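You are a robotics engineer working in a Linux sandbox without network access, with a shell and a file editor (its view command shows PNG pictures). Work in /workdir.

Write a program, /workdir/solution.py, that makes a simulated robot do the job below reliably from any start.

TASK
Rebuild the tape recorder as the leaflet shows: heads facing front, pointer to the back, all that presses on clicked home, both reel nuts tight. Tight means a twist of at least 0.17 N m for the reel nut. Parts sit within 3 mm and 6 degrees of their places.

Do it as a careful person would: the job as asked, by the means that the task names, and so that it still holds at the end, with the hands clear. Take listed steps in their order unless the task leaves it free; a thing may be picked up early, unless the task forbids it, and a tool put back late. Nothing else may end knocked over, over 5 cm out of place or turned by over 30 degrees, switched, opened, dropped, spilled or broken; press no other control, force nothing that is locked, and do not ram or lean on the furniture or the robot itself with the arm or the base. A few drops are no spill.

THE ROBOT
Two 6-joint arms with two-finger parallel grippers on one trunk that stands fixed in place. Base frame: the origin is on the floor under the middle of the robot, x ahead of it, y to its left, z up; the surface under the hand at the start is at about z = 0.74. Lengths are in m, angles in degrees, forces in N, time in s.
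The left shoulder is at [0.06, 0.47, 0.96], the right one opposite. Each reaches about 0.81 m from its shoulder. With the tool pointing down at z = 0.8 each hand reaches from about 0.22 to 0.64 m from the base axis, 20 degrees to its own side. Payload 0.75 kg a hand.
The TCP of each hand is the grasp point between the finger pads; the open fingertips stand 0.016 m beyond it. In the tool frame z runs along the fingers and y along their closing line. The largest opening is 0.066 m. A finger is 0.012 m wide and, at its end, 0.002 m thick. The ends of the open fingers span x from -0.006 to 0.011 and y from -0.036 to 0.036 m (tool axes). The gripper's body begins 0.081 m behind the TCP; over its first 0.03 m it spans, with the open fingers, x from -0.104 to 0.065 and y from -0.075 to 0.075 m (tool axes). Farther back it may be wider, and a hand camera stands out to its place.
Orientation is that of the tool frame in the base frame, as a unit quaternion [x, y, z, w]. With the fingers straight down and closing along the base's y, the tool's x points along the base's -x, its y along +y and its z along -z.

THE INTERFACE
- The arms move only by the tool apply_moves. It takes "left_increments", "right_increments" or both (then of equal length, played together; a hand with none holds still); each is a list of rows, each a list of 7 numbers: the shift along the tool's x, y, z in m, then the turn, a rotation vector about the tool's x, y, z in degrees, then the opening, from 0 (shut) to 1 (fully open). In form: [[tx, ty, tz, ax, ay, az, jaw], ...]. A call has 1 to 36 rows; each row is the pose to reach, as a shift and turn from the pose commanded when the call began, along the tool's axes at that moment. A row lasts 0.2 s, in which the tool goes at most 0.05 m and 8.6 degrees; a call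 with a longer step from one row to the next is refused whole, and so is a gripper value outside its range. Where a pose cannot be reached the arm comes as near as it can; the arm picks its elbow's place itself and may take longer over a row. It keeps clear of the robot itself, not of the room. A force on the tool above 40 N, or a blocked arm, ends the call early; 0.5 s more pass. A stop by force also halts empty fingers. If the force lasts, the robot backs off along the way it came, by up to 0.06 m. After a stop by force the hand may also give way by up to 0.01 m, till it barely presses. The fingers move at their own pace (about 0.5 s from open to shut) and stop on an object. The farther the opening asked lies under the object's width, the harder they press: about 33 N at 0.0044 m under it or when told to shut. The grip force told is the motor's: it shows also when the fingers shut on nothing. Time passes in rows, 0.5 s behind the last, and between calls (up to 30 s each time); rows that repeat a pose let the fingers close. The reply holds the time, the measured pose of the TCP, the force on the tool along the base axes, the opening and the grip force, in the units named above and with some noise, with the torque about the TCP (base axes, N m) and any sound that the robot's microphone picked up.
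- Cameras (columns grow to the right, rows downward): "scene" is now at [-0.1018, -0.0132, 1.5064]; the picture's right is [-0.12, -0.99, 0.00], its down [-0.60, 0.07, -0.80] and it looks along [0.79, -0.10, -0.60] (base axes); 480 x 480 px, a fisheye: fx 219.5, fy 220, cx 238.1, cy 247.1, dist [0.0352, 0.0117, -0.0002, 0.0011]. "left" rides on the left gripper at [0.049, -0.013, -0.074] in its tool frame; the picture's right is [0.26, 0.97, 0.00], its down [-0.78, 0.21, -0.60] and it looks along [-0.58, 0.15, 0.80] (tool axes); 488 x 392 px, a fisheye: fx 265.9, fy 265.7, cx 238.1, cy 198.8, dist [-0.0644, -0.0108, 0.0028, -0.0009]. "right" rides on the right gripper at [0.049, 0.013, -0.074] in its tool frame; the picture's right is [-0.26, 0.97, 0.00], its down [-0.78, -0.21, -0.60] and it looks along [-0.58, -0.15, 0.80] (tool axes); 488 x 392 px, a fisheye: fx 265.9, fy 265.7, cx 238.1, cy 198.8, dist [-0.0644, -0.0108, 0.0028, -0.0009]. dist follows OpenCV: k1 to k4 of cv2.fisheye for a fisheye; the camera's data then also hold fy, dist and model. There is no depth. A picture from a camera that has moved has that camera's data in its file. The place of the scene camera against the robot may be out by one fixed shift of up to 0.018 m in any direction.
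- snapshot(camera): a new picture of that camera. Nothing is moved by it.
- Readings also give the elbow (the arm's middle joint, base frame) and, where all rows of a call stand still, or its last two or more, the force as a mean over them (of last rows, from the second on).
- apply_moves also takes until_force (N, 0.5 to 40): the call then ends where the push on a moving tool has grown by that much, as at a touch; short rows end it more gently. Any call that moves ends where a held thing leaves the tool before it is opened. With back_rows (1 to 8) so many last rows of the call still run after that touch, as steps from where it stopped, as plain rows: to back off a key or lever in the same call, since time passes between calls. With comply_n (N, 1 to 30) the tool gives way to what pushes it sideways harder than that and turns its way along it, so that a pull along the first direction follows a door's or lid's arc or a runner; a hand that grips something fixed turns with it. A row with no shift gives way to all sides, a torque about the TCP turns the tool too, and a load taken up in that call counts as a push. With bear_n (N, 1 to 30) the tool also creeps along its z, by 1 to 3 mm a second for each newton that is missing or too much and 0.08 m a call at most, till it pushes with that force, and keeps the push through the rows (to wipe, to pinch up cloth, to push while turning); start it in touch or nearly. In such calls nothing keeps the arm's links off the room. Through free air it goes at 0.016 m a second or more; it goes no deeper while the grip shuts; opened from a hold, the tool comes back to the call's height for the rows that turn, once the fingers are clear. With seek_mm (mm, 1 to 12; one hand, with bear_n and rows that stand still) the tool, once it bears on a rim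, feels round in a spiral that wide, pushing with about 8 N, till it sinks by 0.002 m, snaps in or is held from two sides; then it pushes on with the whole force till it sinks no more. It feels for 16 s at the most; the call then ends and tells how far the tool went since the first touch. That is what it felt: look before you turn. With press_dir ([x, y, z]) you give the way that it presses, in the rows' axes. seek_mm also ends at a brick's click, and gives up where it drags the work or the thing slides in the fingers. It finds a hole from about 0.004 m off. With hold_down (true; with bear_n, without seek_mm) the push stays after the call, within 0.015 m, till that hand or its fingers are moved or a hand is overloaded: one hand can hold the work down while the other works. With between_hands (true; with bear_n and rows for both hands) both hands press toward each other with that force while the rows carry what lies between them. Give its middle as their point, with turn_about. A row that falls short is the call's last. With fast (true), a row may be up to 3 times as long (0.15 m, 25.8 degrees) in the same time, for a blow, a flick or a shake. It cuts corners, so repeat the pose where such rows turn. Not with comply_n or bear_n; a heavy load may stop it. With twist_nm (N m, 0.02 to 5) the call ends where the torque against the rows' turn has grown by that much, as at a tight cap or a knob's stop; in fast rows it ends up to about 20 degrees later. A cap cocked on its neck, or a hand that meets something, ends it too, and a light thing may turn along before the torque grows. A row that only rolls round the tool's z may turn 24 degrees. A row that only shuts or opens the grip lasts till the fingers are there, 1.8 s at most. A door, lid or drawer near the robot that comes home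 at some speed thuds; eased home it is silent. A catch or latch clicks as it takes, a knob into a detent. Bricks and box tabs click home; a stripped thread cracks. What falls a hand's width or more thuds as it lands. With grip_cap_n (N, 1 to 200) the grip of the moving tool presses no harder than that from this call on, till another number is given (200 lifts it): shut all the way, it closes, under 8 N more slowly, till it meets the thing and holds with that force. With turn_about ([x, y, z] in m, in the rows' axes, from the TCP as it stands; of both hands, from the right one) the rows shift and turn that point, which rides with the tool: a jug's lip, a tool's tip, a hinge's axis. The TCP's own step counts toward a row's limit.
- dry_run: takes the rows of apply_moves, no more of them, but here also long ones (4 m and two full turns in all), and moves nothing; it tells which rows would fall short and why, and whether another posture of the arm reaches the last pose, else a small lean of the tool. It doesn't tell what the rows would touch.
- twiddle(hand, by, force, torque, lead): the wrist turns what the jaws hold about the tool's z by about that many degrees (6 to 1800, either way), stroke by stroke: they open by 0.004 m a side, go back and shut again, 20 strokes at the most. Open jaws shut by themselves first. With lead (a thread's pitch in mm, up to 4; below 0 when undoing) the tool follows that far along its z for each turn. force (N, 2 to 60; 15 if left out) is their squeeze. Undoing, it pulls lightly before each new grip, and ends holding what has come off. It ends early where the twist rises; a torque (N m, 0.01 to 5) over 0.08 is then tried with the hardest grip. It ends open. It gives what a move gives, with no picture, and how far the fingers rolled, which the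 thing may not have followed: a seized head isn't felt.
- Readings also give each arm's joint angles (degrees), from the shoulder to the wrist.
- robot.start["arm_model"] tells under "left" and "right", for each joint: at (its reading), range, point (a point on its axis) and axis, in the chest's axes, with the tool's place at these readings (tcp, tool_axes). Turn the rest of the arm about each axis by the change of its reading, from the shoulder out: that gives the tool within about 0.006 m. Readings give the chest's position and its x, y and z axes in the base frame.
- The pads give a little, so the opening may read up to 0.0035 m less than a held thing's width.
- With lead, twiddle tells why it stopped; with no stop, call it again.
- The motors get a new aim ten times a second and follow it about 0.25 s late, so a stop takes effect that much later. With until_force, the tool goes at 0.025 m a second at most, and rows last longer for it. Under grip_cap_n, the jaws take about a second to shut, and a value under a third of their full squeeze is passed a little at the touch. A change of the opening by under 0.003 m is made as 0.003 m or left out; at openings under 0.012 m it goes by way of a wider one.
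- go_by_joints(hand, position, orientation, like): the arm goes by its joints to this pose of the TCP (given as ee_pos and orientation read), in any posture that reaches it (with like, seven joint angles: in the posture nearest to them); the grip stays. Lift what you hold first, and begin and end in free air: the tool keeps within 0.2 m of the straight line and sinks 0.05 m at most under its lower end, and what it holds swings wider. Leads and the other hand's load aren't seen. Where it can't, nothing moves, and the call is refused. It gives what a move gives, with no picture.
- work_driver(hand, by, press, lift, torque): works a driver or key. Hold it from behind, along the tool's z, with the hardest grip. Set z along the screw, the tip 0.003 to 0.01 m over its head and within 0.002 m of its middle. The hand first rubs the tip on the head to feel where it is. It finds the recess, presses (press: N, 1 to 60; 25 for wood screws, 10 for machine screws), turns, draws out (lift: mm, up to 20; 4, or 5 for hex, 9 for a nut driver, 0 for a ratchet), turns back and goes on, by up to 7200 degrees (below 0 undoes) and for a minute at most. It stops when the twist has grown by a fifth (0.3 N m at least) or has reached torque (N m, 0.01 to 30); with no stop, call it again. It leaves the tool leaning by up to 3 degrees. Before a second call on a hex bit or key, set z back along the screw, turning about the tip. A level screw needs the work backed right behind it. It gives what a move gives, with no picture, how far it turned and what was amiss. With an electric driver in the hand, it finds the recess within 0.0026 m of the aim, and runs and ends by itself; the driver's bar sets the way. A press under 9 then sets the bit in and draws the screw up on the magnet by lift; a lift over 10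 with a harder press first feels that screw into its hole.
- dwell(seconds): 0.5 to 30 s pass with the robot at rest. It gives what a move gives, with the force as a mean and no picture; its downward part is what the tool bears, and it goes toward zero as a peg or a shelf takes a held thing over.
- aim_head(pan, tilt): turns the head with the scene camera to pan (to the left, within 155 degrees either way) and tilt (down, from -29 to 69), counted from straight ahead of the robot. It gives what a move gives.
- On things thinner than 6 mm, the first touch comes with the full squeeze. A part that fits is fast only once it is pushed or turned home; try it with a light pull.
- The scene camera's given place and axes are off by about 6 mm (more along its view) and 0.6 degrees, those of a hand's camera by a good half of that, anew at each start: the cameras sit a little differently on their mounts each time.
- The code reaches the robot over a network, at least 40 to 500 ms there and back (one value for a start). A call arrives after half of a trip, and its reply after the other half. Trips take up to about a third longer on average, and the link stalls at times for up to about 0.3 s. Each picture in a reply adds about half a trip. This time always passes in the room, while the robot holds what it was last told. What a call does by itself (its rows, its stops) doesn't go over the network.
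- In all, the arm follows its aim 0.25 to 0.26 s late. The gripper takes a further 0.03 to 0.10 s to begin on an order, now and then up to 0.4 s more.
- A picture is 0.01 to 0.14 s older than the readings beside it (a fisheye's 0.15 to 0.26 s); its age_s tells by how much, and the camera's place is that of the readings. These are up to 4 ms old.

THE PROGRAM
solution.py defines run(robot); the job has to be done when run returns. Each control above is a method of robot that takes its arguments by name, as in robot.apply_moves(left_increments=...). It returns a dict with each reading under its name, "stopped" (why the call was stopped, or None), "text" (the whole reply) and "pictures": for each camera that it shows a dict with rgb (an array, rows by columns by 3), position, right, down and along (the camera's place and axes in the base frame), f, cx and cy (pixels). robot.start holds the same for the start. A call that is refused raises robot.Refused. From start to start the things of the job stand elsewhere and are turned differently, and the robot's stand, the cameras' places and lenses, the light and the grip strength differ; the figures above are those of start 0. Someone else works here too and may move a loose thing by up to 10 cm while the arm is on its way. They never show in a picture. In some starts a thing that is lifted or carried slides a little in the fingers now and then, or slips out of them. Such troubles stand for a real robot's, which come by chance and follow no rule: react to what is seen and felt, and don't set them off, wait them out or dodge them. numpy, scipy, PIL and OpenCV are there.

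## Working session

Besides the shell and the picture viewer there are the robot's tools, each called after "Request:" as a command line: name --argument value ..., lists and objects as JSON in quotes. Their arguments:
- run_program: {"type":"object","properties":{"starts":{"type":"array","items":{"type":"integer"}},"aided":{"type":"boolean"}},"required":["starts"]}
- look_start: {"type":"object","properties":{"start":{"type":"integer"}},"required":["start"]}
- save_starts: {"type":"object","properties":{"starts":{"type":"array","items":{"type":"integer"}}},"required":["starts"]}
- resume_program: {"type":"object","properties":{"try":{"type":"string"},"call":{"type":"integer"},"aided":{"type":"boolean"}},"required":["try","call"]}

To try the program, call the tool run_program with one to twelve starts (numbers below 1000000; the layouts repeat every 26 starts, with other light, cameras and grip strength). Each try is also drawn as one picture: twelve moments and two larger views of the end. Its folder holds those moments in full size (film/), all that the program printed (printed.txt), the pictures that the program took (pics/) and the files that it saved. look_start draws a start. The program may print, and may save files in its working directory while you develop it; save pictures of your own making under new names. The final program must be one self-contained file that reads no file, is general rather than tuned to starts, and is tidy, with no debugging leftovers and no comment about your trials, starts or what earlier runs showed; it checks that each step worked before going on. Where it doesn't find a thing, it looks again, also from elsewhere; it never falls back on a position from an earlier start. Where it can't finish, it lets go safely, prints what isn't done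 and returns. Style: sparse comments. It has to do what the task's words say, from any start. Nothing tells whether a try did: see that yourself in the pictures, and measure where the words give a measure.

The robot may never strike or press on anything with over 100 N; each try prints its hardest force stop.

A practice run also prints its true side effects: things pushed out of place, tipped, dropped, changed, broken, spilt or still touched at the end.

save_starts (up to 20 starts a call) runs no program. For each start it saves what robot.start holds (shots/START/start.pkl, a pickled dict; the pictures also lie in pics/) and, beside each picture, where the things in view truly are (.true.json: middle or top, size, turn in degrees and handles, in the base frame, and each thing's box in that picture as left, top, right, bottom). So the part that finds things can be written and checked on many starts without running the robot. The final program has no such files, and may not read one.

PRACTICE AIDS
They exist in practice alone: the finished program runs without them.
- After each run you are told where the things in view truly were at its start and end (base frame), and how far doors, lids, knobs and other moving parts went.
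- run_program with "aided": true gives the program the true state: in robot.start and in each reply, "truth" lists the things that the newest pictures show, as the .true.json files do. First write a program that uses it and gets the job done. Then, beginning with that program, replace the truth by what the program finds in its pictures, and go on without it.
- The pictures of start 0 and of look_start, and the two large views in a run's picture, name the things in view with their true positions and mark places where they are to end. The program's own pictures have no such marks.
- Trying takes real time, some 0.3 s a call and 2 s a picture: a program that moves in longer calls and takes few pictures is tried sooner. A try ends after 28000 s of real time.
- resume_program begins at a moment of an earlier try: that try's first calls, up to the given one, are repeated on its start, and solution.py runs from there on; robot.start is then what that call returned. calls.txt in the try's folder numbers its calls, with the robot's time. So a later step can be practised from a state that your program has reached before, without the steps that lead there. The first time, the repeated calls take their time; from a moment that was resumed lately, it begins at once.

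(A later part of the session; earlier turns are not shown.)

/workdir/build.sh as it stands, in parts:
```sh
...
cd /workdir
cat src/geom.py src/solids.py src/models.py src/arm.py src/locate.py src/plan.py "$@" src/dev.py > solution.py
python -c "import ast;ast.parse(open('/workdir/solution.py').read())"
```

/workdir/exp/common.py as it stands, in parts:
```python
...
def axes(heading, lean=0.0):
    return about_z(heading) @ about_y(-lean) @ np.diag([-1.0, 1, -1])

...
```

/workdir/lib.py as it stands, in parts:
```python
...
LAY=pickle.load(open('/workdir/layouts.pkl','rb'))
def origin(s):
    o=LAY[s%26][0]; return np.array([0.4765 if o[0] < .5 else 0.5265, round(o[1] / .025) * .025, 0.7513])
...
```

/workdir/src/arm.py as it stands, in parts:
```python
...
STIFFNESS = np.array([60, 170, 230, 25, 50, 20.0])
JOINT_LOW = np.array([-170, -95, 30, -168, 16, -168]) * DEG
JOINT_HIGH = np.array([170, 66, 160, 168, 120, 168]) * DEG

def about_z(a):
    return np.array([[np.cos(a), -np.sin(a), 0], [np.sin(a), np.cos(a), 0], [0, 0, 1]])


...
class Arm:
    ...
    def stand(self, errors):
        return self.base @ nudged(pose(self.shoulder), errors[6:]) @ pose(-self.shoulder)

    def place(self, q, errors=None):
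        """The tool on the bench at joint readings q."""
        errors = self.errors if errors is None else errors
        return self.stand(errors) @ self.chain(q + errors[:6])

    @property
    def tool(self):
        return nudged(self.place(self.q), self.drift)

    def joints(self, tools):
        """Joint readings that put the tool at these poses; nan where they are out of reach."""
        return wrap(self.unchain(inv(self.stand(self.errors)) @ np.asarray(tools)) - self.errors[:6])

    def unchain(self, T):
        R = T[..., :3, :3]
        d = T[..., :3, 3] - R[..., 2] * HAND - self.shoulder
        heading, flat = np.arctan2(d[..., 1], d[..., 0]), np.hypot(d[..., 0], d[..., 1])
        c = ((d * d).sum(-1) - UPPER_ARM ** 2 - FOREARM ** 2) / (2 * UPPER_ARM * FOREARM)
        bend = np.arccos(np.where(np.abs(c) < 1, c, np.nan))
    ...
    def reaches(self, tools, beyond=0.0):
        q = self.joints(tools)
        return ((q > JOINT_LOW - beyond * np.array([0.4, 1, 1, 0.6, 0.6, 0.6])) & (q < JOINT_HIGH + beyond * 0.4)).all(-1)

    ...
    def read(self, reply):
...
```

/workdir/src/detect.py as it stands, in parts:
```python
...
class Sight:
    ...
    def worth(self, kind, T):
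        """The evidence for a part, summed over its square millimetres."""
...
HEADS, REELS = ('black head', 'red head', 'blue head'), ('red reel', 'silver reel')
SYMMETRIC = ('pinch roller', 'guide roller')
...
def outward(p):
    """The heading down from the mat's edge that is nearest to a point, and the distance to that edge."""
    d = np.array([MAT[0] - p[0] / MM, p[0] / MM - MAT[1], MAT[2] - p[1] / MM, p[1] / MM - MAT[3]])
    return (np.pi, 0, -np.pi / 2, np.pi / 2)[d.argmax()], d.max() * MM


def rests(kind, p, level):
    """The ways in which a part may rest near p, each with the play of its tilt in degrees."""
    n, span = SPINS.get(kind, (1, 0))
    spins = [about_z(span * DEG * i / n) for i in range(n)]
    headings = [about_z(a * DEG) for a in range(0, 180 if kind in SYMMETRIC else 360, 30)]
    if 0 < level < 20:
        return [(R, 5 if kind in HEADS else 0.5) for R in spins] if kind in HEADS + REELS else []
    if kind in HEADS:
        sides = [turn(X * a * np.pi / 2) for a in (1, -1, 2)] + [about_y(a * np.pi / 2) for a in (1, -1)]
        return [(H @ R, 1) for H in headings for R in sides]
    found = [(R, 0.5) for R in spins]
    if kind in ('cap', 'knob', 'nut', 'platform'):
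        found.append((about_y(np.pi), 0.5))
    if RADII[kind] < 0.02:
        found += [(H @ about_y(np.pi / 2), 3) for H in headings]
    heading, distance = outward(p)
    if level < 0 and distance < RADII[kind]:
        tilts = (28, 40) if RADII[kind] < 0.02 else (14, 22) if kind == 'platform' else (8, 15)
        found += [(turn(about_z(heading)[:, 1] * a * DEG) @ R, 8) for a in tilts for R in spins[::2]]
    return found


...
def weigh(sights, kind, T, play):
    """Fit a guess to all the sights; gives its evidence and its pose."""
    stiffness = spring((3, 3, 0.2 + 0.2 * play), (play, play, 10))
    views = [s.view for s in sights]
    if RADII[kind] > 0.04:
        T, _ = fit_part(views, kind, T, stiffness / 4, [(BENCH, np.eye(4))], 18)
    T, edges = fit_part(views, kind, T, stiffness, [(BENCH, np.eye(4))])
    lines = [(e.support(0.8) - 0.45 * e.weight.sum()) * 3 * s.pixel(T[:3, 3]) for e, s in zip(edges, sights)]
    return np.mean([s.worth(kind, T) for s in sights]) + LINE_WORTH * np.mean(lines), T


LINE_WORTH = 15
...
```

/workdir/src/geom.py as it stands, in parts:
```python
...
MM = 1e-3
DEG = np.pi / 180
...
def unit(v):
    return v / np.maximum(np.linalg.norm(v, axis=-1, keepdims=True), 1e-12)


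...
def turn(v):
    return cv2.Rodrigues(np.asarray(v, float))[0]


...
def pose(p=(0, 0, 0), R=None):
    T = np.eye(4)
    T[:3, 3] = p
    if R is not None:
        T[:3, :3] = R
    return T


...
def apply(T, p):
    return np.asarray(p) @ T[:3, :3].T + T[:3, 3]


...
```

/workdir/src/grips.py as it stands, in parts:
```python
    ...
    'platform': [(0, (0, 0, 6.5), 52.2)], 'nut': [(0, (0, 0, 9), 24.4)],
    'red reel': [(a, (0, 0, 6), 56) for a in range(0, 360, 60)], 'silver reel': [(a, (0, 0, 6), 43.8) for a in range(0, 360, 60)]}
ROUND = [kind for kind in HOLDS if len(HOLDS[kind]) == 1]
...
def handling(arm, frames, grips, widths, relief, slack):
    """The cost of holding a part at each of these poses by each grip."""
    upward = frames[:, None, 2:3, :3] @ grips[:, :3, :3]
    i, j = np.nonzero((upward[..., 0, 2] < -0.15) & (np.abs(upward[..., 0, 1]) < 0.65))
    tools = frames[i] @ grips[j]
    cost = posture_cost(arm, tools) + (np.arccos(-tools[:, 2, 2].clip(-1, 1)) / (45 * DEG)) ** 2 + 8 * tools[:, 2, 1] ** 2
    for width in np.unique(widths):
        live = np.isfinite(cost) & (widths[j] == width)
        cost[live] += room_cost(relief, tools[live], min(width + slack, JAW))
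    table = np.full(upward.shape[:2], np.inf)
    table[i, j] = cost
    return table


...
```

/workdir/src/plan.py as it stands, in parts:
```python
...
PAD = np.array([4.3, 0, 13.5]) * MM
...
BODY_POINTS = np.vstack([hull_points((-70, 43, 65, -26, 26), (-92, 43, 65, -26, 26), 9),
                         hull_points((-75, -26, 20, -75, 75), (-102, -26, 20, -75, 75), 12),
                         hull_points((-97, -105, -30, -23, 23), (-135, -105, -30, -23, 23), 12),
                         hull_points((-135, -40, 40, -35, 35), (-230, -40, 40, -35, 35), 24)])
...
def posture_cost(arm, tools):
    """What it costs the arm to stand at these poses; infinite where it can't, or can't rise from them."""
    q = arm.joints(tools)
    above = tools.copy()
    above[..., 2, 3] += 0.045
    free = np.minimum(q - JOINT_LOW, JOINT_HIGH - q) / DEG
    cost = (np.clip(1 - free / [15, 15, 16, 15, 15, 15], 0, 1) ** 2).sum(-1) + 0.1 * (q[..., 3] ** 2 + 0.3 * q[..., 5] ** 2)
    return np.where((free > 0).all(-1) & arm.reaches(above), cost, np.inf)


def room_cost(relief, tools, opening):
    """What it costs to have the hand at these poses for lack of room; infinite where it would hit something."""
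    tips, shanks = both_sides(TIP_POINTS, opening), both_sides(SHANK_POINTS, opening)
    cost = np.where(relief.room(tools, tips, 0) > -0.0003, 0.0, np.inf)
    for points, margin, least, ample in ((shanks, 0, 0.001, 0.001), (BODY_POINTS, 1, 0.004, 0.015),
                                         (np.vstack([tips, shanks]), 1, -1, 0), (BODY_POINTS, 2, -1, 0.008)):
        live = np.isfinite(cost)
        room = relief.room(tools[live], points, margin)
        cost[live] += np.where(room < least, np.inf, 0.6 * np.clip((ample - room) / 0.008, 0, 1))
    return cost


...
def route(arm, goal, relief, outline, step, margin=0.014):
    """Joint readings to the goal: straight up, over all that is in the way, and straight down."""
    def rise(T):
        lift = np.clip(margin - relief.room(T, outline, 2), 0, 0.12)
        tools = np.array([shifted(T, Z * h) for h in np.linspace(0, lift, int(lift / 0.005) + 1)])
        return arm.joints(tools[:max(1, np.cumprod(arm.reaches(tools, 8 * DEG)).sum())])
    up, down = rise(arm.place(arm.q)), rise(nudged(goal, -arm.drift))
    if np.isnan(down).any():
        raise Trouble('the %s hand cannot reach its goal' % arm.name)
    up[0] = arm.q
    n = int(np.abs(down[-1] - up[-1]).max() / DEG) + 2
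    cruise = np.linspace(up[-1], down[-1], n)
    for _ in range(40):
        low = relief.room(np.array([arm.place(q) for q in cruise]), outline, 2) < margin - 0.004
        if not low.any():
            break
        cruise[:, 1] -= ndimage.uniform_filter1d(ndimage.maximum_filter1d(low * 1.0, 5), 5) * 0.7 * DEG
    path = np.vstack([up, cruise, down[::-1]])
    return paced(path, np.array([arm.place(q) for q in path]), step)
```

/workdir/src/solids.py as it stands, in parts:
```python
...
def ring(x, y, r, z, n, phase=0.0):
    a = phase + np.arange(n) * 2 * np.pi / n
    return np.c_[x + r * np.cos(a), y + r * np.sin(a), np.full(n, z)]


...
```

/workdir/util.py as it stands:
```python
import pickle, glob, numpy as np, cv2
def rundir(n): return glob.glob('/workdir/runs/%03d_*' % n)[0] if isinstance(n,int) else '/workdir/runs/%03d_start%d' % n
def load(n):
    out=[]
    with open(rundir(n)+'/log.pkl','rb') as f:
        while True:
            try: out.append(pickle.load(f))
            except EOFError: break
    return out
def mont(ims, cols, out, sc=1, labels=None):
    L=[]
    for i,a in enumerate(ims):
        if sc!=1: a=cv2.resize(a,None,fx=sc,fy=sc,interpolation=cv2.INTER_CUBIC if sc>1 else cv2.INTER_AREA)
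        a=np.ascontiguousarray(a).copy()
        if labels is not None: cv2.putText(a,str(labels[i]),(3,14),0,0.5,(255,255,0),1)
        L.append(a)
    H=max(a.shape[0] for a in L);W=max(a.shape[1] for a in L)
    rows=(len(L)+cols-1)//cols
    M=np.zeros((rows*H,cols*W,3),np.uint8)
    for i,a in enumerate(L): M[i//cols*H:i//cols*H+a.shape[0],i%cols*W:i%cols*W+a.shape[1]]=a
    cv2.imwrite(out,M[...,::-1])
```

```bash
cd /workdir; for s in 26 52 78; do echo == $s; cat runs/008_start$s/out.txt | cut -c1-260 | tail -42; done; cat exp/common.py
```

```text
== 26
20 in sup 0.86 corr [ 0.23 -0.18 -0.47  0.05 -0.04 -0.02] held [ 0.09 -0.14 -0.21 -0.06  0.18  0.21] 0.50
   truth (array([-51.5,   8. ,  82.7]), -89.0, 0)
21 push 14 [ 0.14 -0.03 -0.83] tool [-46.44   8.12  99.01] F [-5.19  4.45  3.83] open 14.8 sq 33 | 
22 push 19 [ 0.24 -0.13 -1.03] tool [-46.34   8.02  98.81] F [-0.31  0.11 12.03] open 14.8 sq 32 | 
23 in sup 0.87 corr [-0.08  0.03  0.33  0.01 -0.01  0.  ] held [ 0.11 -0.13 -0.23 -0.13  0.22  0.29] 0.50
25 open tool [-43.72   5.34 107.43] F [ 1.78 -1.61 -4.36] open 22.0 sq 0 | 
26 away tool [-40.     1.33 162.6 ] F [ 0.7  0.4 -4. ] open 21.8 sq 0 | 
27 after red head left sup 0.84 corr [-0.66  0.21 -0.49 -0.05 -0.03 -0.04] drift [-0.32  0.1  -0.37 -0.02 -0.18 -0.08]
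   truth (array([-51.5,   7. ,  82.7]), -89.0, 3)
  settle ['19.6', '1.0', '1.7'] [-1.28  0.39 -0.44 -0.01  0.21  0.06]
32 thumb 10 [0.14 1.46 0.21] tool [-45.86   9.46 111.51] F [-0.09  0.49 19.8 ] open 0.0 sq 26 | 
33 thumb 18 [ 0.15  1.47 -0.07] tool [-45.85   9.47 111.23] F [-4.12  4.29 27.4 ] open 0.0 sq 26 | 
34 thumb 26 [ 0.14  1.48 -0.28] tool [-45.86   9.48 111.02] F [-5.38  4.85 31.82] open 0.0 sq 25 | 
35 thumb 32 [-0.26  0.46  1.38] tool [-46.26   8.46 112.68] F [-0.52  0.61 38.89] open 0.0 sq 0 | stops so far: 1, the hardest at 41 N / stopped in row 3 (left hand): the force on the tool passed its limit at 41 N (the readings are from after the stop); the co
38  left sup 0.77 corr [-0.46  0.2  -1.1   0.09  0.15 -0.01] drift [-0.65  0.31 -1.37  0.04 -0.03 -0.06]
   truth (array([-51.5,   8. ,  82.7]), -89.0, 2)
41 pre blue head left sup 0.85 corr [ 1.25  0.12  1.7  -0.05  0.35 -0.  ] drift [-0.08  0.24  0.32 -0.    0.27 -0.04]
 part [-51.55 328.64   9.59] 0.85
  settle ['9.1', '1.2', '0.9'] [-0.33 -0.8   0.19  0.08  0.13 -0.12]
44 at tool [-54.66 324.09  32.15] F [ 0.2 -0.2  2.9] open 30.0 sq 0 | stops so far: 1, the hardest at 41 N
  miss [-0.11 -0.56 -0.43  0.01 -0.1  -0.15]
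45 shut tool [-54.45 324.71  31.87] F [0.5  0.27 2.94] open 17.2 sq 33 | stops so far: 1, the hardest at 41 N
47 up tool [-50.01 324.88 101.3 ] F [ 2.5  0.8 -4.2] open 17.2 sq 33 | stops so far: 1, the hardest at 41 N
51 over blue head sup 0.73 corr [-0.23  0.41  0.05  0.06 -0.22  0.15] held [ 2.4  -0.19 -0.78  0.18 -0.45 -0.4 ] 0.71
  settle ['8.9', '0.5'] [-0.26  0.3  -0.36  0.16 -0.07 -0.06]
53 seek [ 3.7  -3.91  8.23] 17.8s tool [-48.54 -31.97 107.43] F [-0.46  0.26  9.77] open 17.2 sq 33 | stops so far: 1, the hardest at 41 N
54 in sup 0.72 corr [-0.13  0.31  0.21  0.03  0.03 -0.  ] held [ 0.02  0.02 -0.1   0.9   0.77  1.31] 0.68
   truth (array([-48.5, -27. ,  90.7]), -93.0, 1)
55 push 14 [ 3.65 -3.88  8.32] tool [-48.5  -32.02 107.52] F [-5.33  4.4  16.9 ] open 17.2 sq 33 | stops so far: 1, the hardest at 41 N
56 push 19 [ 3.6  -4.    7.86] tool [-48.49 -32.2  107.04] F [-5.77  4.95 22.47] open 17.2 sq 33 | stops so far: 1, the hardest at 41 N
57 in sup 0.70 corr [-0.08  0.48  0.43 -0.   -0.03  0.04] held [ 0.01  0.08 -0.3   0.88  0.46  0.99] 0.62
59 open tool [-43.48 -36.34 111.84] F [ 2.31 -2.35  0.3 ] open 24.2 sq 0 | stops so far: 1, the hardest at 41 N
60 away tool [-40.06 -38.01 154.34] F [ 0.9 -1.5 -3.9] open 24.2 sq 0 | stops so far: 1, the hardest at 41 N
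61 after blue head left sup 0.70 corr [-0.19 -0.35 -1.04 -0.06  0.08 -0.11] drift [-0.45  0.65 -0.22 -0.01  0.1  -0.  ]
   truth (array([-91.5, -33. ,  80.7]), -86.0, 180)
  settle ['17.9', '1.2', '1.4'] [ 0.17  0.42  0.17  0.04 -0.16 -0.11]
66 thumb 10 [ -4.58   4.54 -17.03] tool [-54.58 -21.46  94.27] F [ 1.99 -2.41  6.61] open 0.0 sq 24 | stops so far: 1, the hardest at 41 N
67 thumb 18 [ -4.59   4.54 -17.04] tool [-54.59 -21.46  94.26] F [ 2.61 -3.96  7.23] open 0.0 sq 24 | stops so far: 1, the hardest at 41 N
68 thumb 26 [ -4.58   4.45 -17.22] tool [-54.58 -21.55  94.08] F [-0.8  -0.04 13.55] open 0.0 sq 25 | stops so far: 1, the hardest at 41 N
69 thumb 32 [ -4.57   4.35 -17.51] tool [-54.57 -21.65  93.79] F [-1.71  0.97 21.46] open 0.0 sq 24 | stops so far: 1, the hardest at 41 N
72  left sup 0.72 corr [ 0.45  0.48 -0.49  0.24 -0.05  0.01] drift [ 0.06  1.29 -0.76  0.21  0.05  0.  ]
   truth (array([-91.5, -33. ,  80.7]), -86.0, 180)
== 52
left 0.8209357718226271
right 0.8837491467684807
 miss [ 0.41 -0.23 -1.05 -0.11  0.04 -0.11]
3 cal left sup 0.89 corr [-1.2   0.06 -1.7   0.04  0.07  0.12] drift [-0.01  0.09 -0.39 -0.    0.02  0.01]
 miss [0.27 0.19 0.32 0.43 0.07 0.23]
5 cal left sup 0.87 corr [-1.42 -0.53 -0.71 -0.03  0.03  0.  ] drift [-0.57 -0.23 -0.73  0.01  0.02  0.01]
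8 pre cover left sup 0.69 corr [-0.15  0.38 -0.55  0.11  0.04 -0.04] drift [-0.68  0.23 -0.91  0.1   0.04 -0.03]
 part [-185.82  160.08    0.12] 0.93
  settle ['9.8', '1.2', '0.2'] [-0.09  0.13  0.04 -0.01 -0.13 -0.05]
11 at tool [-187.39  156.72   19.56] F [ 0.8 -1.7  2.6] open 52.1 sq 0 | 
  miss [-0.76  0.57 -1.55  0.03  0.13  0.01]
12 shut tool [-188.16  156.95   19.19] F [ 0.04 -0.47  4.04] open 37.3 sq 31 | 
14 up tool [-189.35  157.19   89.02] F [ 0.1 -1.3 -5.6] open 37.3 sq 31 | 
18 over cover sup 0.88 corr [-1.44 -0.13  1.4  -0.17 -0.19  0.03] held [-0.48 -0.36  0.13  1.7   0.34  0.05] 0.89
  settle ['9.4', '0.9', '0.9', '0.7'] [-0.38 -0.42 -0.36  0.07  0.14  0.13]
22 seek [-2.55 -0.6   1.36] 8.5s tool [-55.13   5.21 107.38] F [ 0.45 -0.83  8.29] open 37.3 sq 31 | stopped in row 3 (left hand): it sank and bears again, or is held from two sides; the commanded pose is now the measured one
23 in sup 0.84 corr [ 0.34 -0.2  -0.21  0.04 -0.    0.04] held [ 0.47 -0.1  -0.33  0.43  2.2   0.  ] 0.90
   truth (array([-51.5,   8. ,  95.7]), -90.0, 3)
24 push 14 [-1.99 -0.73  0.78] tool [-54.61   4.99 106.78] F [-4.6   4.73  6.52] open 37.3 sq 31 | 
25 push 19 [-2.04 -0.9   0.4 ] tool [-54.69   4.79 106.4 ] F [-1.16  1.51 13.37] open 37.3 sq 31 | 
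26 in sup 0.84 corr [-0.11  0.21  0.22  0.02  0.    0.02] held [ 0.48 -0.11 -0.33  0.49  2.22 -0.  ] 0.90
28 open tool [-51.2    2.12 112.24] F [ 0.47 -0.11 -3.98] open 44.6 sq 1 | 
29 away tool [-48.33  -1.71 165.44] F [ 0.  -0.1 -5.7] open 44.2 sq 0 | 
30 after cover left sup 0.65 corr [ 0.11 -0.1  -0.38 -0.03  0.08 -0.07] drift [-0.22  0.13 -0.12 -0.01 -0.   -0.02]
   truth (array([-47.5,   8. ,  98.7]), -94.0, 6)
  settle ['17.8', '0.4'] [-0.1   0.4   0.18 -0.3  -0.18  0.01]
33 thumb 10 [-0.89  0.96 -2.01] tool [-48.89   8.96 115.69] F [-6.11  5.19 15.03] open 0.0 sq 22 | 
34 thumb 18 [-0.85  0.87 -2.06] tool [-48.85   8.87 115.64] F [-2.07  2.02 15.65] open 0.0 sq 22 | 
35 thumb 26 [-0.75  0.77 -2.36] tool [-48.75   8.77 115.34] F [-1.25  0.46 26.37] open 0.0 sq 22 | 
36 thumb 32 [-0.56  0.87 -2.67] tool [-48.56   8.87 115.03] F [ 4.47 -5.02 37.44] open 0.0 sq 21 | 
39  left sup 0.73 corr [ 2.1   0.73 -0.06  0.02 -0.04 -0.05] drift [ 1.55  0.68 -0.11  0.01 -0.04 -0.08]
   truth (array([-45.5,   8. ,  92.7]), -96.0, 7)
42 pre guide roller left sup 0.69 corr [ 1.93  0.17 -0.16  0.04  0.12  0.12] drift [ 2.49  0.64 -0.19  0.    0.09 -0.01]
 part [-150.95    1.2    -0.01] 0.72
  settle ['7.4', '0.9'] [ 0.63  0.5  -0.37 -0.13  0.03 -0.04]
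44 at tool [-146.32    2.02   19.53] F [ 0.5 -0.1  3.6] open 33.0 sq 0 | 
  miss [ 0.63  0.81 -0.45 -0.07  0.09 -0.02]
45 shut tool [-146.31    2.01   19.24] F [ 1.44 -0.33  2.31] open 18.8 sq 31 | 
47 up tool [-145.77    3.47   91.09] F [ 0.   0.6 -4.9] open 18.8 sq 31 | 
== 78
left 0.7804183109156213
right 0.8924006558118013
 miss [ 0.01 -3.01  0.53 -0.04  0.13 -0.01]
3 cal left sup 0.85 corr [-3.83  2.   -2.46 -0.31 -0.18  0.3 ] drift [ 0.09 -0.04 -0.13 -0.11 -0.1   0.07]
 miss [ 1.29  0.8  -1.63 -0.09 -0.03  0.11]
5 cal left sup 0.83 corr [ 1.23 -0.94 -0.34  0.07  0.03  0.03] drift [ 0.21 -0.39 -0.31 -0.04 -0.    0.05]
8 pre platform left sup 0.64 corr [ 0.84 -0.89  1.97  0.18 -0.18  0.02] drift [ 0.17  0.05  0.43  0.13 -0.1   0.05]
 part [125.82 202.01   0.07] 0.70
  settle ['12.3', '2.6', '1.3'] [ 1.18 -0.93  1.75 -0.16 -0.46  0.08]
12 at tool [129.88 201.14  29.48] F [-5.9  2.   8.8] open 66.0 sq 0 | 
  miss [ 3.51 -1.07  8.93 -0.61 -1.01  0.44]
13 shut tool [130.84 205.36  29.8 ] F [-4.7   2.38  9.29] open 0.0 sq 26 | 
15 up tool [132.08 204.45  99.12] F [ 1.5 -0.1 -4.3] open 0.0 sq 26 | 
19 over platform sup 0.82 corr [-0.69  0.64 -0.29 -0.36 -0.16 -0.12] held [ 0.25 -0.24  0.1   0.44  5.24 -0.25] 0.04
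  settle ['6.9', '1.1', '1.4', '1.2'] [-1.06  0.21 -2.44 -0.02 -0.09 -0.1 ]
24 seek [-15.27 -11.76 -11.84] 15.1s tool [39.11 55.18 87.37] F [-0.25  0.28  8.61] open 0.0 sq 26 | stopped in row 3 (left hand): it sank and bears again, or is held from two sides; the commanded pose is now the measured one
25 seek [-10.44 -14.93 -11.96] 17.7s tool [43.28 52.65 87.31] F [-0.78  0.31  9.91] open 0.0 sq 26 | 
26 in sup 0.67 corr [ 0.5  -0.35 -0.05  0.11  0.2   0.03] held [-2.53 -0.08  0.2   2.55  2.58 -1.03] 0.04
   truth (array([132.5, 191. ,   5.7]), -5.0, 0)
27 push 14 [-10.04 -15.04 -12.56] tool [43.9  52.22 86.69] F [-2.12  0.94 14.01] open 0.0 sq 26 | 
28 push 19 [-10.27 -14.8  -12.83] tool [43.75 52.25 86.41] F [-5.35  2.99 19.84] open 0.0 sq 26 | 
30 open tool [46.95 49.75 89.53] F [-0.5  -0.77 -1.77] open 6.0 sq 0 | 
31 away tool [ 52.64  49.71 136.15] F [ 0.5  0.3 -4.8] open 6.0 sq 0 | 
32 after platform left sup 0.84 corr [-0.4   0.13 -0.72 -0.04 -0.21 -0.04] drift [-0.1  -0.05 -0.36 -0.08 -0.18 -0.05]
   truth (array([132.5, 191. ,   5.7]), -5.0, 0)
36 pre red reel left sup 0.95 corr [ 0.79 -0.38  0.77  0.03  0.06  0.17] drift [ 0.3  -0.16  0.14 -0.04 -0.09  0.09]
 part [ 65.3  318.62   9.12] 0.46
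  settle ['10.1', '1.3', '0.9'] [-0.74  0.11  0.53  0.01  0.22 -0.14]
39 at tool [ 68.43 317.97  26.96] F [1.6 1.  3.8] open 66.0 sq 0 | 
  miss [-0.64  0.72 -0.16  0.1  -0.16 -0.02]
40 shut tool [ 69.33 316.85  26.92] F [-2.08  0.36  3.48] open 54.1 sq 33 | 
42 up tool [ 66.71 316.97  92.41] F [ 3.  -0.5 -4.5] open 54.1 sq 33 | 
46 over red reel sup 0.80 corr [-0.8   0.85  0.11 -0.16 -0.04 -0.13] held [ 0.12  0.09 -0.31 -0.22 -1.34  0.01] 0.54
  settle ['8.1', '1.5', '5.5', '4.4'] [-0.44  0.79 -1.35  0.15  0.07 -0.04]
51 seek [  1.06   0.14 -11.25] 6.0s tool [57.39 65.52 87.14] F [-0.29  0.2   5.61] open 54.1 sq 33 | stopped in row 3 (left hand): it sank and bears again, or is held from two sides; the commanded pose is now the measured one
52 in sup 0.76 corr [ 0.5   0.15  0.35 -0.1   0.09 -0.02] held [ 0.11 -0.06 -0.14 -0.11  0.7  -0.2 ] 0.47
   truth (array([53.5, 68. , 75.7]), -120.0, 1)
54 open tool [58.56 65.28 88.49] F [ 6.37 -3.73 -3.23] open 61.1 sq 0 | 
55 away tool [ 60.44  63.79 137.23] F [ 1.3 -1.2 -4.1] open 61.1 sq 0 | 
56 after red reel left sup 0.67 corr [-0.52 -0.26 -0.4   0.08 -0.15  0.05] drift [-0.24  0.06  0.15 -0.11 -0.14  0.02]
   truth (array([53.5, 68. , 74.7]), -120.0, 0)

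np.set_printoptions(precision=2, suppress=True, linewidth=200)
U6 = np.repeat([MM, DEG], 3)

def axes(heading, lean=0.0):
    return about_z(heading) @ about_y(-lean) @ np.diag([-1.0, 1, -1])

def swing(arm, T, **kw):
    q = arm.joints(nudged(T, -arm.drift))
    if np.isnan(q).any(): raise Trouble('reach')
    n = int(np.abs(q - arm.q).max() / (4 * DEG)) + 2
    s = np.arange(1, n + 1) / n
    s = s * s * (3 - 2 * s)
    return arm.follow(arm.q + (q - arm.q) * s[:, None], **kw)

def hop(arm, T, height=0.17):
    now = arm.tool
    if now[2, 3] < height: arm.go(shifted(now, Z * (height - now[2, 3])), rest=0)
    if T[2, 3] < height:
        swing(arm, shifted(T, Z * (height - T[2, 3])), rest=0); arm.go(T)
    else: swing(arm, T)

def look(arm, label='', known=()):
    v = arm.picture(); T0 = v.T.copy(); s = locate(arm, v, known)
    print(DEV.n, label, arm.name, 'sup %.2f' % s, 'corr', gap(T0, v.T) / U6, 'drift', arm.drift / U6)
    DEV.note('view', {'label': label}, dict(T=v.T, tool=arm.tool, mount=arm.mount, q=arm.q, opening=arm.opening, support=s, guess=T0, spread=arm.expected()[2]))
    return v

def setup(robot):
    B = find_bench(View(robot.start['pictures']['scene']))
    arms = [Arm(robot, h, B) for h in ('left', 'right')]
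    for a in arms:
        v = View(robot.start['pictures'][a.name]); a.find_mount(v); a.placed(v); print(a.name, locate(a, v))
    return arms

def bearing(arm, p):
    d = p - apply(arm.stand(arm.errors), arm.shoulder)
    return np.arctan2(d[1], d[0])

O = np.array([0.4765, 0.125, 0.7513])
I4 = np.eye(4)

def settle(arm, T, tol=0.4, tries=5):
    out = []
    for i in range(tries):
        m = gap(T, arm.tool) / U6
        out.append('%.1f' % np.linalg.norm(m[:3]))
        if np.linalg.norm(m[:3]) < tol: break
        arm.go(T)
    print('  settle', out, gap(T, arm.tool) / U6)

def fit_part(view, solids, T, K, others, reach=10):
    home = T
    while True:
        e = Edges(view, [(solids, T)], others + view.carried(), reach, 2.0)
        d, H = best_nudge([e], T[:3, 3], K, gap(T, home), reach * np.array([0.5, 0.35, 0.25]))
        T = nudged(T, d)
        if reach <= 3: break
        reach = max(3, int(reach * 0.6))
    e = Edges(view, [(solids, T)], others + view.carried(), 3, 2.0)
    return T, e.support() / max(e.weight.sum(), 1)

def say(arm, label=''):
    r = arm.reply
    tail = r['text'].split('head pan, tilt')[1].split('\n', 1)[1:]
    print(DEV.n, label, 'tool', arm.tool[:3, 3] / MM, 'F', arm.force, 'open %.1f sq %.0f' % (arm.opening / MM, arm.squeeze), '|', ' '.join(tail).replace('\n', ' / '))

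def truth(view_or_reply, name, near=None):
    t = [k for k in view_or_reply if name in k['name']]
    if near is not None: t.sort(key=lambda k: np.linalg.norm(np.array(k['centre']) - O - near))
    return t[0] if t else None

def last_truth():
    return DEV.truth

def grip(arm, jaw, **kw):
    arm.send([arm.aim] * 3, [jaw] * 3, **kw)

def mode():
    import os
    return int(os.getcwd().split('start')[-1]) // 26

def find(name, near):
    t = truth(DEV.truth, name, np.array(near) - O)
    return np.array([*(np.array(t['centre']) - O)[:2], 0]), t['yaw'] * DEG

def show(name, near):
    t = truth(DEV.truth, name, near)
    print('   truth', t and ((np.array(t['centre']) - O) / MM, t['yaw'], t['tilt']))

def pick(a, name, p, heading, depth, width, lean=0, yaw=0, off=(0, 0, 0), clear=0.014, rel=False):
    P = pose(p, about_z(yaw))
    def grasp(P):
        Rm = axes(heading, lean)
        if rel: Rm = P[:3, :3] @ Rm
        return pose(apply(P, off) + Z * depth - Rm @ [0.004, 0, 0.016], Rm)
    a.jaw = min(1, (width + clear) / JAW)
    hop(a, shifted(grasp(P), Z * 0.03), 0.14); v = look(a, 'pre ' + name)
    P, s = fit_part(v, SHAPES[name], P, spring((3, 3, .1), (.1, .1, 5)), [(BENCH, I4)])
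    print(' part', P[:3, 3] / MM, '%.2f' % s)
    G = grasp(P)
    settle(a, shifted(G, Z * .02), 1.0, 3)
    a.go(G, step=0.008, free=False); say(a, 'at'); print('  miss', gap(G, a.tool) / U6)
    grip(a, 0); say(a, 'shut')
    H = inv(a.tool) @ P
    if not any(off): H[1, 3] = 0
    a.go(shifted(a.tool, Z * 0.03), step=0.008, free=False); a.go(shifted(a.tool, Z * 0.04)); say(a, 'up')
    return H

def held(a, name, H, label, K=None):
    v = a.picture(); v.riders.append((SHAPES[name], inv(a.mount) @ H)); T0 = v.T.copy()
    s0 = locate(a, v); v.riders.pop()
    P, s = fit_part(v, SHAPES[name], a.tool @ H, spring((1.5, .5, .7), (2, 4, 2), a.tool[:3, :3]) if K is None else K, [(BENCH, I4)], 8)
    H1 = inv(a.tool) @ P
    print(DEV.n, label, 'sup %.2f' % s0, 'corr', gap(T0, v.T) / U6, 'held', gap(H, H1) / U6, '%.2f' % s)
    DEV.note('view', {'label': label}, dict(T=v.T, tool=a.tool, mount=a.mount, q=a.q, opening=a.opening, part=P, name=name))
    return H1

def aim_for(H, seat, z, heading=None, yaw=0, off=(0, 0)):
    if heading is not None:
        T = inv(H); yaw = heading - np.arctan2(-T[1, 0], -T[0, 0])
    return pose(np.array(seat) * MM + np.r_[off, z] * MM, about_z(yaw)) @ inv(H)

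def rel(a, H, seat): return (a.tool @ H)[:3, 3] / MM - seat

def seek(a, H, seat, f, mm, n=3):
    t = a.reply['t']
    a.send([a.aim] * n, [a.jaw] * n, bear_n=f, seek_mm=mm, press_dir=list(-a.aim[2, :3])); say(a, 'seek %s %.1fs' % (rel(a, H, seat), a.reply['t'] - t))

def push(a, H, seat, f, n=3):
    a.follow([a.q], push=-Z * f, free=False, rest=n); say(a, 'push %d %s' % (f, rel(a, H, seat)))
```

```bash
cd /workdir; python - <<'E'
import pickle
L=pickle.load(open('layouts.pkl','rb'))
O,th=L[0]
print(O)
for t in th: print(t)
from util import *
lg=load((8,0))
r=[x for x in lg if x[1]=='apply_moves'][5][3]
print(r.keys()); print(r['text'])
E
ls runs/008_start0 runs/008_start0/film; cat runs/008_start0/printed.txt | head -30
```

```text
[0.4765 0.125  0.7513]
{'name': 'guide roller', 'centre': [0.326, 0.126, 0.758], 'size': [0.019, 0.019, 0.014], 'yaw': 139.0, 'tilt': 0, 'foot_top_z': [0.751, 0.765], 'box': [129, 30, 151, 49]}
{'name': 'guide roller', 'centre': [0.378, -0.23, 0.758], 'size': [0.019, 0.019, 0.014], 'yaw': 173.0, 'tilt': 0, 'foot_top_z': [0.751, 0.765], 'box': [-18, 77, -11, 90]}
{'name': 'rubber pinch roller', 'centre': [0.386, -0.134, 0.758], 'size': [0.025, 0.025, 0.014], 'yaw': -13.0, 'tilt': 0, 'foot_top_z': [0.751, 0.765], 'box': [-3, 71, 17, 97]}
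{'name': 'reel platform', 'centre': [0.603, 0.327, 0.757], 'size': [0.054, 0.053, 0.012], 'yaw': -5.0, 'tilt': 0, 'foot_top_z': [0.751, 0.763], 'box': [224, 211, 256, 238]}
{'name': 'reel platform', 'centre': [0.305, -0.246, 0.757], 'size': [0.054, 0.053, 0.012], 'yaw': -42.0, 'tilt': 0, 'foot_top_z': [0.751, 0.763]}
{'name': 'red tape reel', 'centre': [0.542, 0.443, 0.765], 'size': [0.101, 0.101, 0.011], 'yaw': -110.0, 'tilt': 0, 'foot_top_z': [0.76, 0.771], 'box': [285, 185, 326, 234]}
{'name': 'empty silver reel', 'centre': [0.543, -0.193, 0.765], 'size': [0.101, 0.101, 0.011], 'yaw': -70.0, 'tilt': 0, 'foot_top_z': [0.76, 0.771], 'box': [-17, 132, 5, 153]}
{'name': 'black erase head', 'centre': [0.447, 0.417, 0.759], 'size': [0.016, 0.019, 0.027], 'yaw': 32.0, 'tilt': 90, 'foot_top_z': [0.751, 0.767], 'box': [312, 151, 329, 167]}
{'name': 'red record head', 'centre': [0.422, 0.377, 0.766], 'size': [0.016, 0.019, 0.027], 'yaw': -90.0, 'tilt': 0, 'foot_top_z': [0.752, 0.779], 'box': [297, 133, 314, 151]}
{'name': 'blue play head', 'centre': [0.422, 0.453, 0.766], 'size': [0.016, 0.019, 0.027], 'yaw': -90.0, 'tilt': 0, 'foot_top_z': [0.752, 0.779], 'box': [340, 146, 356, 162]}
{'name': 'head cover', 'centre': [0.291, 0.285, 0.758], 'size': [0.124, 0.038, 0.015], 'yaw': -101.0, 'tilt': 0, 'foot_top_z': [0.751, 0.766], 'box': [216, 4, 321, 70]}
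{'name': 'roller cap', 'centre': [0.527, -0.061, 0.756], 'size': [0.015, 0.015, 0.011], 'yaw': 76.0, 'tilt': 0, 'foot_top_z': [0.751, 0.762]}
{'name': 'roller cap', 'centre': [0.311, 0.014, 0.756], 'size': [0.015, 0.015, 0.011], 'yaw': -33.0, 'tilt': 0, 'foot_top_z': [0.751, 0.762], 'box': [64, 23, 82, 40]}
{'name': 'roller cap', 'centre': [0.448, -0.236, 0.756], 'size': [0.015, 0.015, 0.011], 'yaw': -58.0, 'tilt': 0, 'foot_top_z': [0.751, 0.762], 'box': [-22, 111, -13, 124]}
{'name': 'speed knob', 'centre': [0.264, 0.064, 0.751], 'size': [0.022, 0.022, 0.018], 'yaw': 87.0, 'tilt': 90, 'foot_top_z': [0.738, 0.764], 'box': [96, -12, 125, 12]}
{'name': 'reel nut', 'centre': [0.332, -0.095, 0.758], 'size': [0.023, 0.023, 0.014], 'yaw': -90.0, 'tilt': 0, 'foot_top_z': [0.751, 0.765], 'box': [10, 38, 33, 67]}
dict_keys(['stopped', 'text', 't', 'left_ee_pos', 'left_orientation', 'left_wrist_force', 'left_torque', 'left_opening', 'left_gripper_force', 'left_joint angles', 'left_elbow', 'right_ee_pos', 'right_orientation', 'right_wrist_force', 'right_torque', 'right_opening', 'right_gripper_force', 'right_joint angles', 'right_elbow', "left joints allow a turn about the tool's z of", 'chest position', 'chest axes', 'head pan, tilt', 'truth', 'pictures'])
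t: 19.6
left_ee_pos: [0.3259, 0.1207, 0.793]
left_orientation: [-0.017, 0.999, -0.029, 0.0]
left_wrist_force: [-3.9, 5.3, 1.1]
left_torque: [0.08, 0.01, -0.08]
left_opening: 0.033
left_gripper_force: 0.1
left_joint angles: [51.8, 30.3, 0.0, 100.5, 2.8, 46.5, 51.9]
left_elbow: [0.1861, 0.3111, 1.1891]
right_ee_pos: [0.28, -0.3311, 1.0497]
right_orientation: [-0.022, 0.999, -0.042, 0.022]
right_wrist_force: [0.9, 3.3, 1.6]
right_torque: [0.0, 0.08, -0.05]
right_opening: 0.0659
right_gripper_force: 0.0
right_joint angles: [36.4, -18.2, 0.0, 111.1, -5.4, 88.0, 34.1]
right_elbow: [0.0298, -0.492, 1.2641]
left joints allow a turn about the tool's z of: [220.0, -120.0]
chest position: [-0.0001, 0.0001, 0.9599]
chest axes: [[1.0, 0.0, 0.0], [0.0, 1.0, 0.0], [0.0, 0.0, 1.0]]
head pan, tilt: [-7.2, 37.0]
runs/008_start0:
calls.txt
film
film.png
log.pkl
out.txt
pics
printed.txt
solution.py

runs/008_start0/film:
00_0s.png
01_16s.png
02_28s.png
03_40s.png
04_52s.png
05_63s.png
06_73s.png
07_85s.png
08_105s.png
09_119s.png
10_147s.png
11_158s.png
real 311 cpu 2 calls 91
```

```bash
cd /workdir; python - <<'E'
import re
def sub(path, old, new):
    s=open(path).read(); assert s.count(old)==1,(path,old,s.count(old)); open(path,'w').write(s.replace(old,new))
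sub('src/arm.py',"JOINT_LOW = np.array([-170, -95, 30, -168, 16, -168]) * DEG\nJOINT_HIGH = np.array([170, 66, 160, 168, 120, 168]) * DEG",
"JOINT_LOW = np.array([-170, -95, 23, -168, 14, -170]) * DEG\nJOINT_HIGH = np.array([170, 68.5, 160, 168, 120, 170]) * DEG")
sub('src/arm.py',"return ((q > JOINT_LOW - beyond * np.array([0.4, 1, 1, 0.6, 0.6, 0.6])) & (q < JOINT_HIGH + beyond * 0.4)).all(-1)",
"return ((q > JOINT_LOW - beyond * np.array([0.4, 1, 1, 0.6, 0.8, 0.4])) & (q < JOINT_HIGH + beyond * 0.15)).all(-1)")
sub('src/plan.py',"cost = (np.clip(1 - free / [15, 15, 16, 15, 15, 15], 0, 1) ** 2).sum(-1) + 0.1 * (q[..., 3] ** 2 + 0.3 * q[..., 5] ** 2)",
"cost = np.clip(1 - free / [15, 16, 24, 15, 17, 12], 0, 1) ** 2 @ [1, 1.5, 2.2, 1, 1.3, 0.8] + 0.1 * q[..., 3] ** 2 + 0.03 * q[..., 5] ** 2")
sub('src/plan.py',"""    above[..., 2, 3] += 0.045""","""    above[..., 2, 3] += 0.04""")
sub('src/plan.py',"return np.where((free > 0).all(-1) & arm.reaches(above), cost, np.inf)","return np.where((free > 0).all(-1) & arm.reaches(above, 3 * DEG), cost, np.inf)")
sub('src/plan.py',"""    for points, margin, least, ample in ((shanks, 0, 0.001, 0.001), (BODY_POINTS, 1, 0.004, 0.015),
                                         (np.vstack([tips, shanks]), 1, -1, 0), (BODY_POINTS, 2, -1, 0.008)):
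        live = np.isfinite(cost)
        room = relief.room(tools[live], points, margin)
        cost[live] += np.where(room < least, np.inf, 0.6 * np.clip((ample - room) / 0.008, 0, 1))
""","""    for points, margin, least, ample, price in (
            (shanks, 0, 0.001, 0.001, 0), (BODY_POINTS, 0, 0.003, 0.016, 0.6), (BODY_POINTS, 1, -1, 0.008, 2.5),
            (np.vstack([tips, shanks]), 1, -1, 0, 0.6), (BODY_POINTS, 2, -1, 0.008, 0.6)):
        live = np.isfinite(cost)
        room = relief.room(tools[live], points, margin)
        cost[live] += np.where(room < least, np.inf, price * np.clip((ample - room) / 0.008, 0, 1))
""")
sub('src/plan.py',"""    for _ in range(40):
        low = relief.room(np.array([arm.place(q) for q in cruise]), outline, 2) < margin - 0.004
        if not low.any():
            break
        cruise[:, 1] -= ndimage.uniform_filter1d(ndimage.maximum_filter1d(low * 1.0, 5), 5) * 0.7 * DEG
    path = np.vstack([up, cruise, down[::-1]])
""","""    way = np.cumsum(np.linalg.norm(np.diff([arm.place(q)[:3, 3] for q in [cruise[0], *cruise]], axis=0), axis=1))
    ramp, lift = 2 * np.maximum(np.abs(way - way[:, None]) - 0.02, 0), np.zeros(n)
    for _ in range(25):
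        raised = cruise - np.outer(lift, np.eye(6)[1])
        short = margin - 0.004 - relief.room(np.array([arm.place(q) for q in raised]), outline, 2)
        if short.max() < 0:
            break
        lift = (lift + np.where(short > 0, np.clip(short, 0.008, 0.03), 0) - ramp).max(1)
    path = np.vstack([up, raised, down[::-1]])
""")
sub('src/grips.py',"""    'red reel': [(a, (0, 0, 6), 56) for a in range(0, 360, 60)], 'silver reel': [(a, (0, 0, 6), 43.8) for a in range(0, 360, 60)]}""",
"""    **{kind: [(a + b, (*ring(0, 0, 2.5, 0, 1, a * DEG)[0, :2], 6), width) for a in (0, 120, 240) for b in (0, 180)]
       for kind, width in zip(REELS, (56, 43.8))}}""")
sub('src/grips.py',"""    cost = posture_cost(arm, tools) + (np.arccos(-tools[:, 2, 2].clip(-1, 1)) / (45 * DEG)) ** 2 + 8 * tools[:, 2, 1] ** 2
""","""    cost = posture_cost(arm, tools) + (np.arccos(-tools[:, 2, 2].clip(-1, 1)) / (45 * DEG)) ** 2 + 8 * tools[:, 2, 1] ** 2
    cost += 1.5 * (1 + tools[:, 2, :3] @ arm.gaze) ** 2
""")
sub('src/arm.py',"""    def joints(self, tools):""","""    @property
    def gaze(self):
        \"\"\"The way from the camera to the fingertips, in the tool's axes.\"\"\"
        return unit(PAD - self.mount[:3, 3])

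    def joints(self, tools):""")
sub('src/detect.py',"""    headings = [about_z(a * DEG) for a in range(0, 180 if kind in SYMMETRIC else 360, 30)]
""","""    heading, distance = outward(p)
    # A roller looks alike from both ends; one that has toppled off the mat points away from it.
    headings = [about_z(heading + a * DEG) for a in (range(-75, 90, 30) if kind in SYMMETRIC else range(0, 360, 30))]
""")
sub('src/detect.py',"""    heading, distance = outward(p)
    if level < 0 and""","""    if level < 0 and""")
sub('src/detect.py',"""    views = [s.view for s in sights]
    if RADII[kind] > 0.04:""","""    views, guess = [s.view for s in sights], T
    if RADII[kind] > 0.04:""")
sub('src/detect.py',"""    return np.mean([s.worth(kind, T) for s in sights]) + LINE_WORTH * np.mean(lines), T
""","""    evidence = np.mean([s.worth(kind, T) for s in sights]) + LINE_WORTH * np.mean(lines)
    if play < 4:
        R = turn(np.cross(T[:3, :3] @ guess[2, :3], Z)) @ T[:3, :3]
        T = pose(np.r_[apply(T, MIDDLES[kind])[:2], apply(guess, MIDDLES[kind])[2]] - R @ MIDDLES[kind], R)
    return evidence, T
""")
E
rm found.pkl; grep -n "gaze" src/*.py; (time OMP_NUM_THREADS=1 timeout 500 python t_plan.py 2 11 8) 2>&1 | cut -c1-170 | grep -v "^   plan.* cost [0-2]\.[0-9] " | tail -60
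```

```text
src/arm.py:65:    def gaze(self):
src/grips.py:41:    cost += 1.5 * (1 + tools[:, 2, :3] @ arm.gaze) ** 2

real	8m20.011s
user	8m17.397s
sys	0m3.344s
```

```bash
cd /workdir; ls -la found.pkl; (for s in 2 11; do OMP_NUM_THREADS=1 timeout 100 python -u t_plan.py $s > /tmp/p$s.txt 2>&1 & done; wait); cat /tmp/p2.txt /tmp/p11.txt | cut -c1-170 | grep -v "^   plan.* cost [0-1]\.[0-9] "
```

```text
-rw-r--r-- 1 agent agent 599145 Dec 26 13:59 found.pkl
start 2 [526.5  25.  751.3]
   FAIL no hand can take the cover to its place [-151.11  121.73    7.65] 9.926197271574624e-05
   plan knob cost 6.1 left rest w 22 [-216  244   -1] hd -4 lean +0 -> [-20 211  11] hd -90 lean +0 
   plan knob cost 5.7 left rest w 22 [-20 211  11] hd -90 lean +45 -> [-120  320   10] hd 45 lean -45 
   plan platform cost 12.1 right SEAT w 52 [ 177 -175   -3] hd 34 lean +45 -> [ 52 -70  77] hd 75 lean +45 cramped
   plan nut cost 2.9 right rest w 24 [-126 -209    9] hd 41 lean +0 -> [-160  -30    9] hd 14 lean +0 
start 11 [526.5  75.  751.3]
   plan black head cost 9.1 left rest w 18 [-84 294   8] hd -52 lean +10 -> [ 18 112  76] hd -90 lean +10 
   plan black head cost 6.3 left SEAT w 18 [ 18 112  76] hd -90 lean +80 -> [-52  38  88] hd -90 lean -10 
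   plan red head cost 11.4 left rest w 27 [-71 232   6] hd 46 lean +20 -> [ 25 110  76] hd 104 lean -70 
   plan red head cost 3.5 left SEAT w 18 [ 18 111  76] hd 14 lean +39 -> [-52   8  88] hd 90 lean -50 
   plan blue head cost 5.7 left rest w 18 [-72 349   8] hd -62 lean -5 -> [-161   18    8] hd -150 lean -4 
   plan blue head cost 3.5 right SEAT w 18 [-161   18    8] hd 29 lean +45 -> [-52 -22  88] hd -90 lean -45 
   plan pinch roller cost 10.3 right rest w 26 [ 170 -215    0] hd 31 lean +39 -> [-111 -199   12] hd 135 lean +40 cramped
   plan guide roller cost 2.3 right rest w 20 [ -53 -262    7] hd 33 lean +0 -> [-160 -100    7] hd 14 lean +0 
   plan cap cost 3.1 right rest w 15 [ 151 -431   -6] hd 172 lean -20 -> [-150  -90    6] hd 165 lean -19 
   plan platform cost 2.2 right SEAT w 52 [-179  -45    7] hd -179 lean -34 -> [ 52 -68  75] hd -150 lean -35 
   plan silver reel cost 2.3 right SEAT w 44 [  63 -317   16] hd 139 lean -35 -> [ 50 -69  87] hd -150 lean -35 
   plan nut cost 2.1 right SEAT w 24 [-144 -282    9] hd 1 lean -35 -> [ 52 -68 101] hd -150 lean -35 
```

```bash
cd /workdir; cat > t_near.py <<'E'
from lib import *
for s in range(20):
    O=origin(s); out=[]
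    for t in LAY[s][1]:
        p=(np.array(t['centre'])-O)/MM
        d=np.hypot(max(abs(p[0])-115,0),max(abs(p[1])-145,0))
        if (d<48 or p[0]>140) and 'reel' != t['name'][-4:]: out.append('%s(%d,%d,%d y%d t%d d%d)'%(t['name'].split()[-1],*p,t['yaw'],t['tilt'],d))
    print(s,O[:2]/MM,len(LAY[s][1]),' '.join(out))
E
python t_near.py
```

```text
0 [476.5 125. ] 16 roller(-150,1,6 y139 t0 d35) cap(50,-186,4 y76 t0 d41)
1 [476.5 -25. ] 16 roller(131,-189,6 y-19 t0 d46) roller(-58,-177,6 y85 t0 d32) cap(-146,28,4 y-62 t0 d31)
2 [526.5  25. ] 16 roller(-153,-150,6 y89 t0 d38) platform(179,-172,-5 y137 t0 d70) cover(-152,122,6 y87 t0 d37)
3 [526.5 -25. ] 16 roller(-112,-180,6 y-157 t0 d35) roller(-144,-45,6 y125 t0 d29) platform(157,-205,1 y179 t15 d73)
4 [526.5 -25. ] 16 platform(69,191,5 y19 t0 d46)
5 [526.5 -75. ] 16 platform(99,192,5 y171 t0 d47) cap(-143,-3,4 y130 t0 d28) knob(-150,154,8 y137 t0 d36) deck(0,0,51 y-90 t0 d0)
6 [526.5  25. ] 16 
7 [526.5  25. ] 16 roller(47,-177,6 y-19 t0 d32)
8 [476.5 125. ] 16 platform(-162,130,5 y3 t0 d47)
9 [526.5  75. ] 16 roller(133,-173,6 y-22 t0 d33) cap(-161,39,4 y-80 t0 d46)
10 [526.5  25. ] 16 roller(-142,-24,6 y65 t0 d27)
11 [526.5  75. ] 16 roller(168,-215,-4 y-43 t0 d88)
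12 [526.5 -75. ] 16 knob(165,324,-2 y-78 t0 d185)
13 [526.5  75. ] 16 roller(167,-204,-4 y170 t0 d78) cap(-137,110,4 y-97 t0 d22)
14 [526.5  25. ] 16 roller(17,-180,6 y-5 t0 d35) roller(167,-285,-4 y15 t0 d149) knob(167,312,-2 y100 t0 d175)
15 [476.5 -25. ] 16 roller(-146,-177,6 y67 t0 d44) roller(160,-258,-4 y36 t0 d122)
16 [476.5  75. ] 16 roller(168,-255,-4 y-154 t0 d122) platform(173,215,-5 y-91 t0 d91)
17 [476.5  75. ] 16 cap(-149,53,4 y-33 t0 d34) cap(171,-233,-6 y80 t0 d104)
18 [476.5  75. ] 16 roller(170,-293,-4 y164 t0 d158) cap(139,-175,4 y-114 t0 d38) knob(-143,-4,8 y-38 t0 d28)
19 [476.5 -25. ] 16 cover(-137,185,6 y-8 t0 d45) cap(168,-308,-6 y87 t0 d171) knob(-152,83,8 y-133 t0 d37)
```

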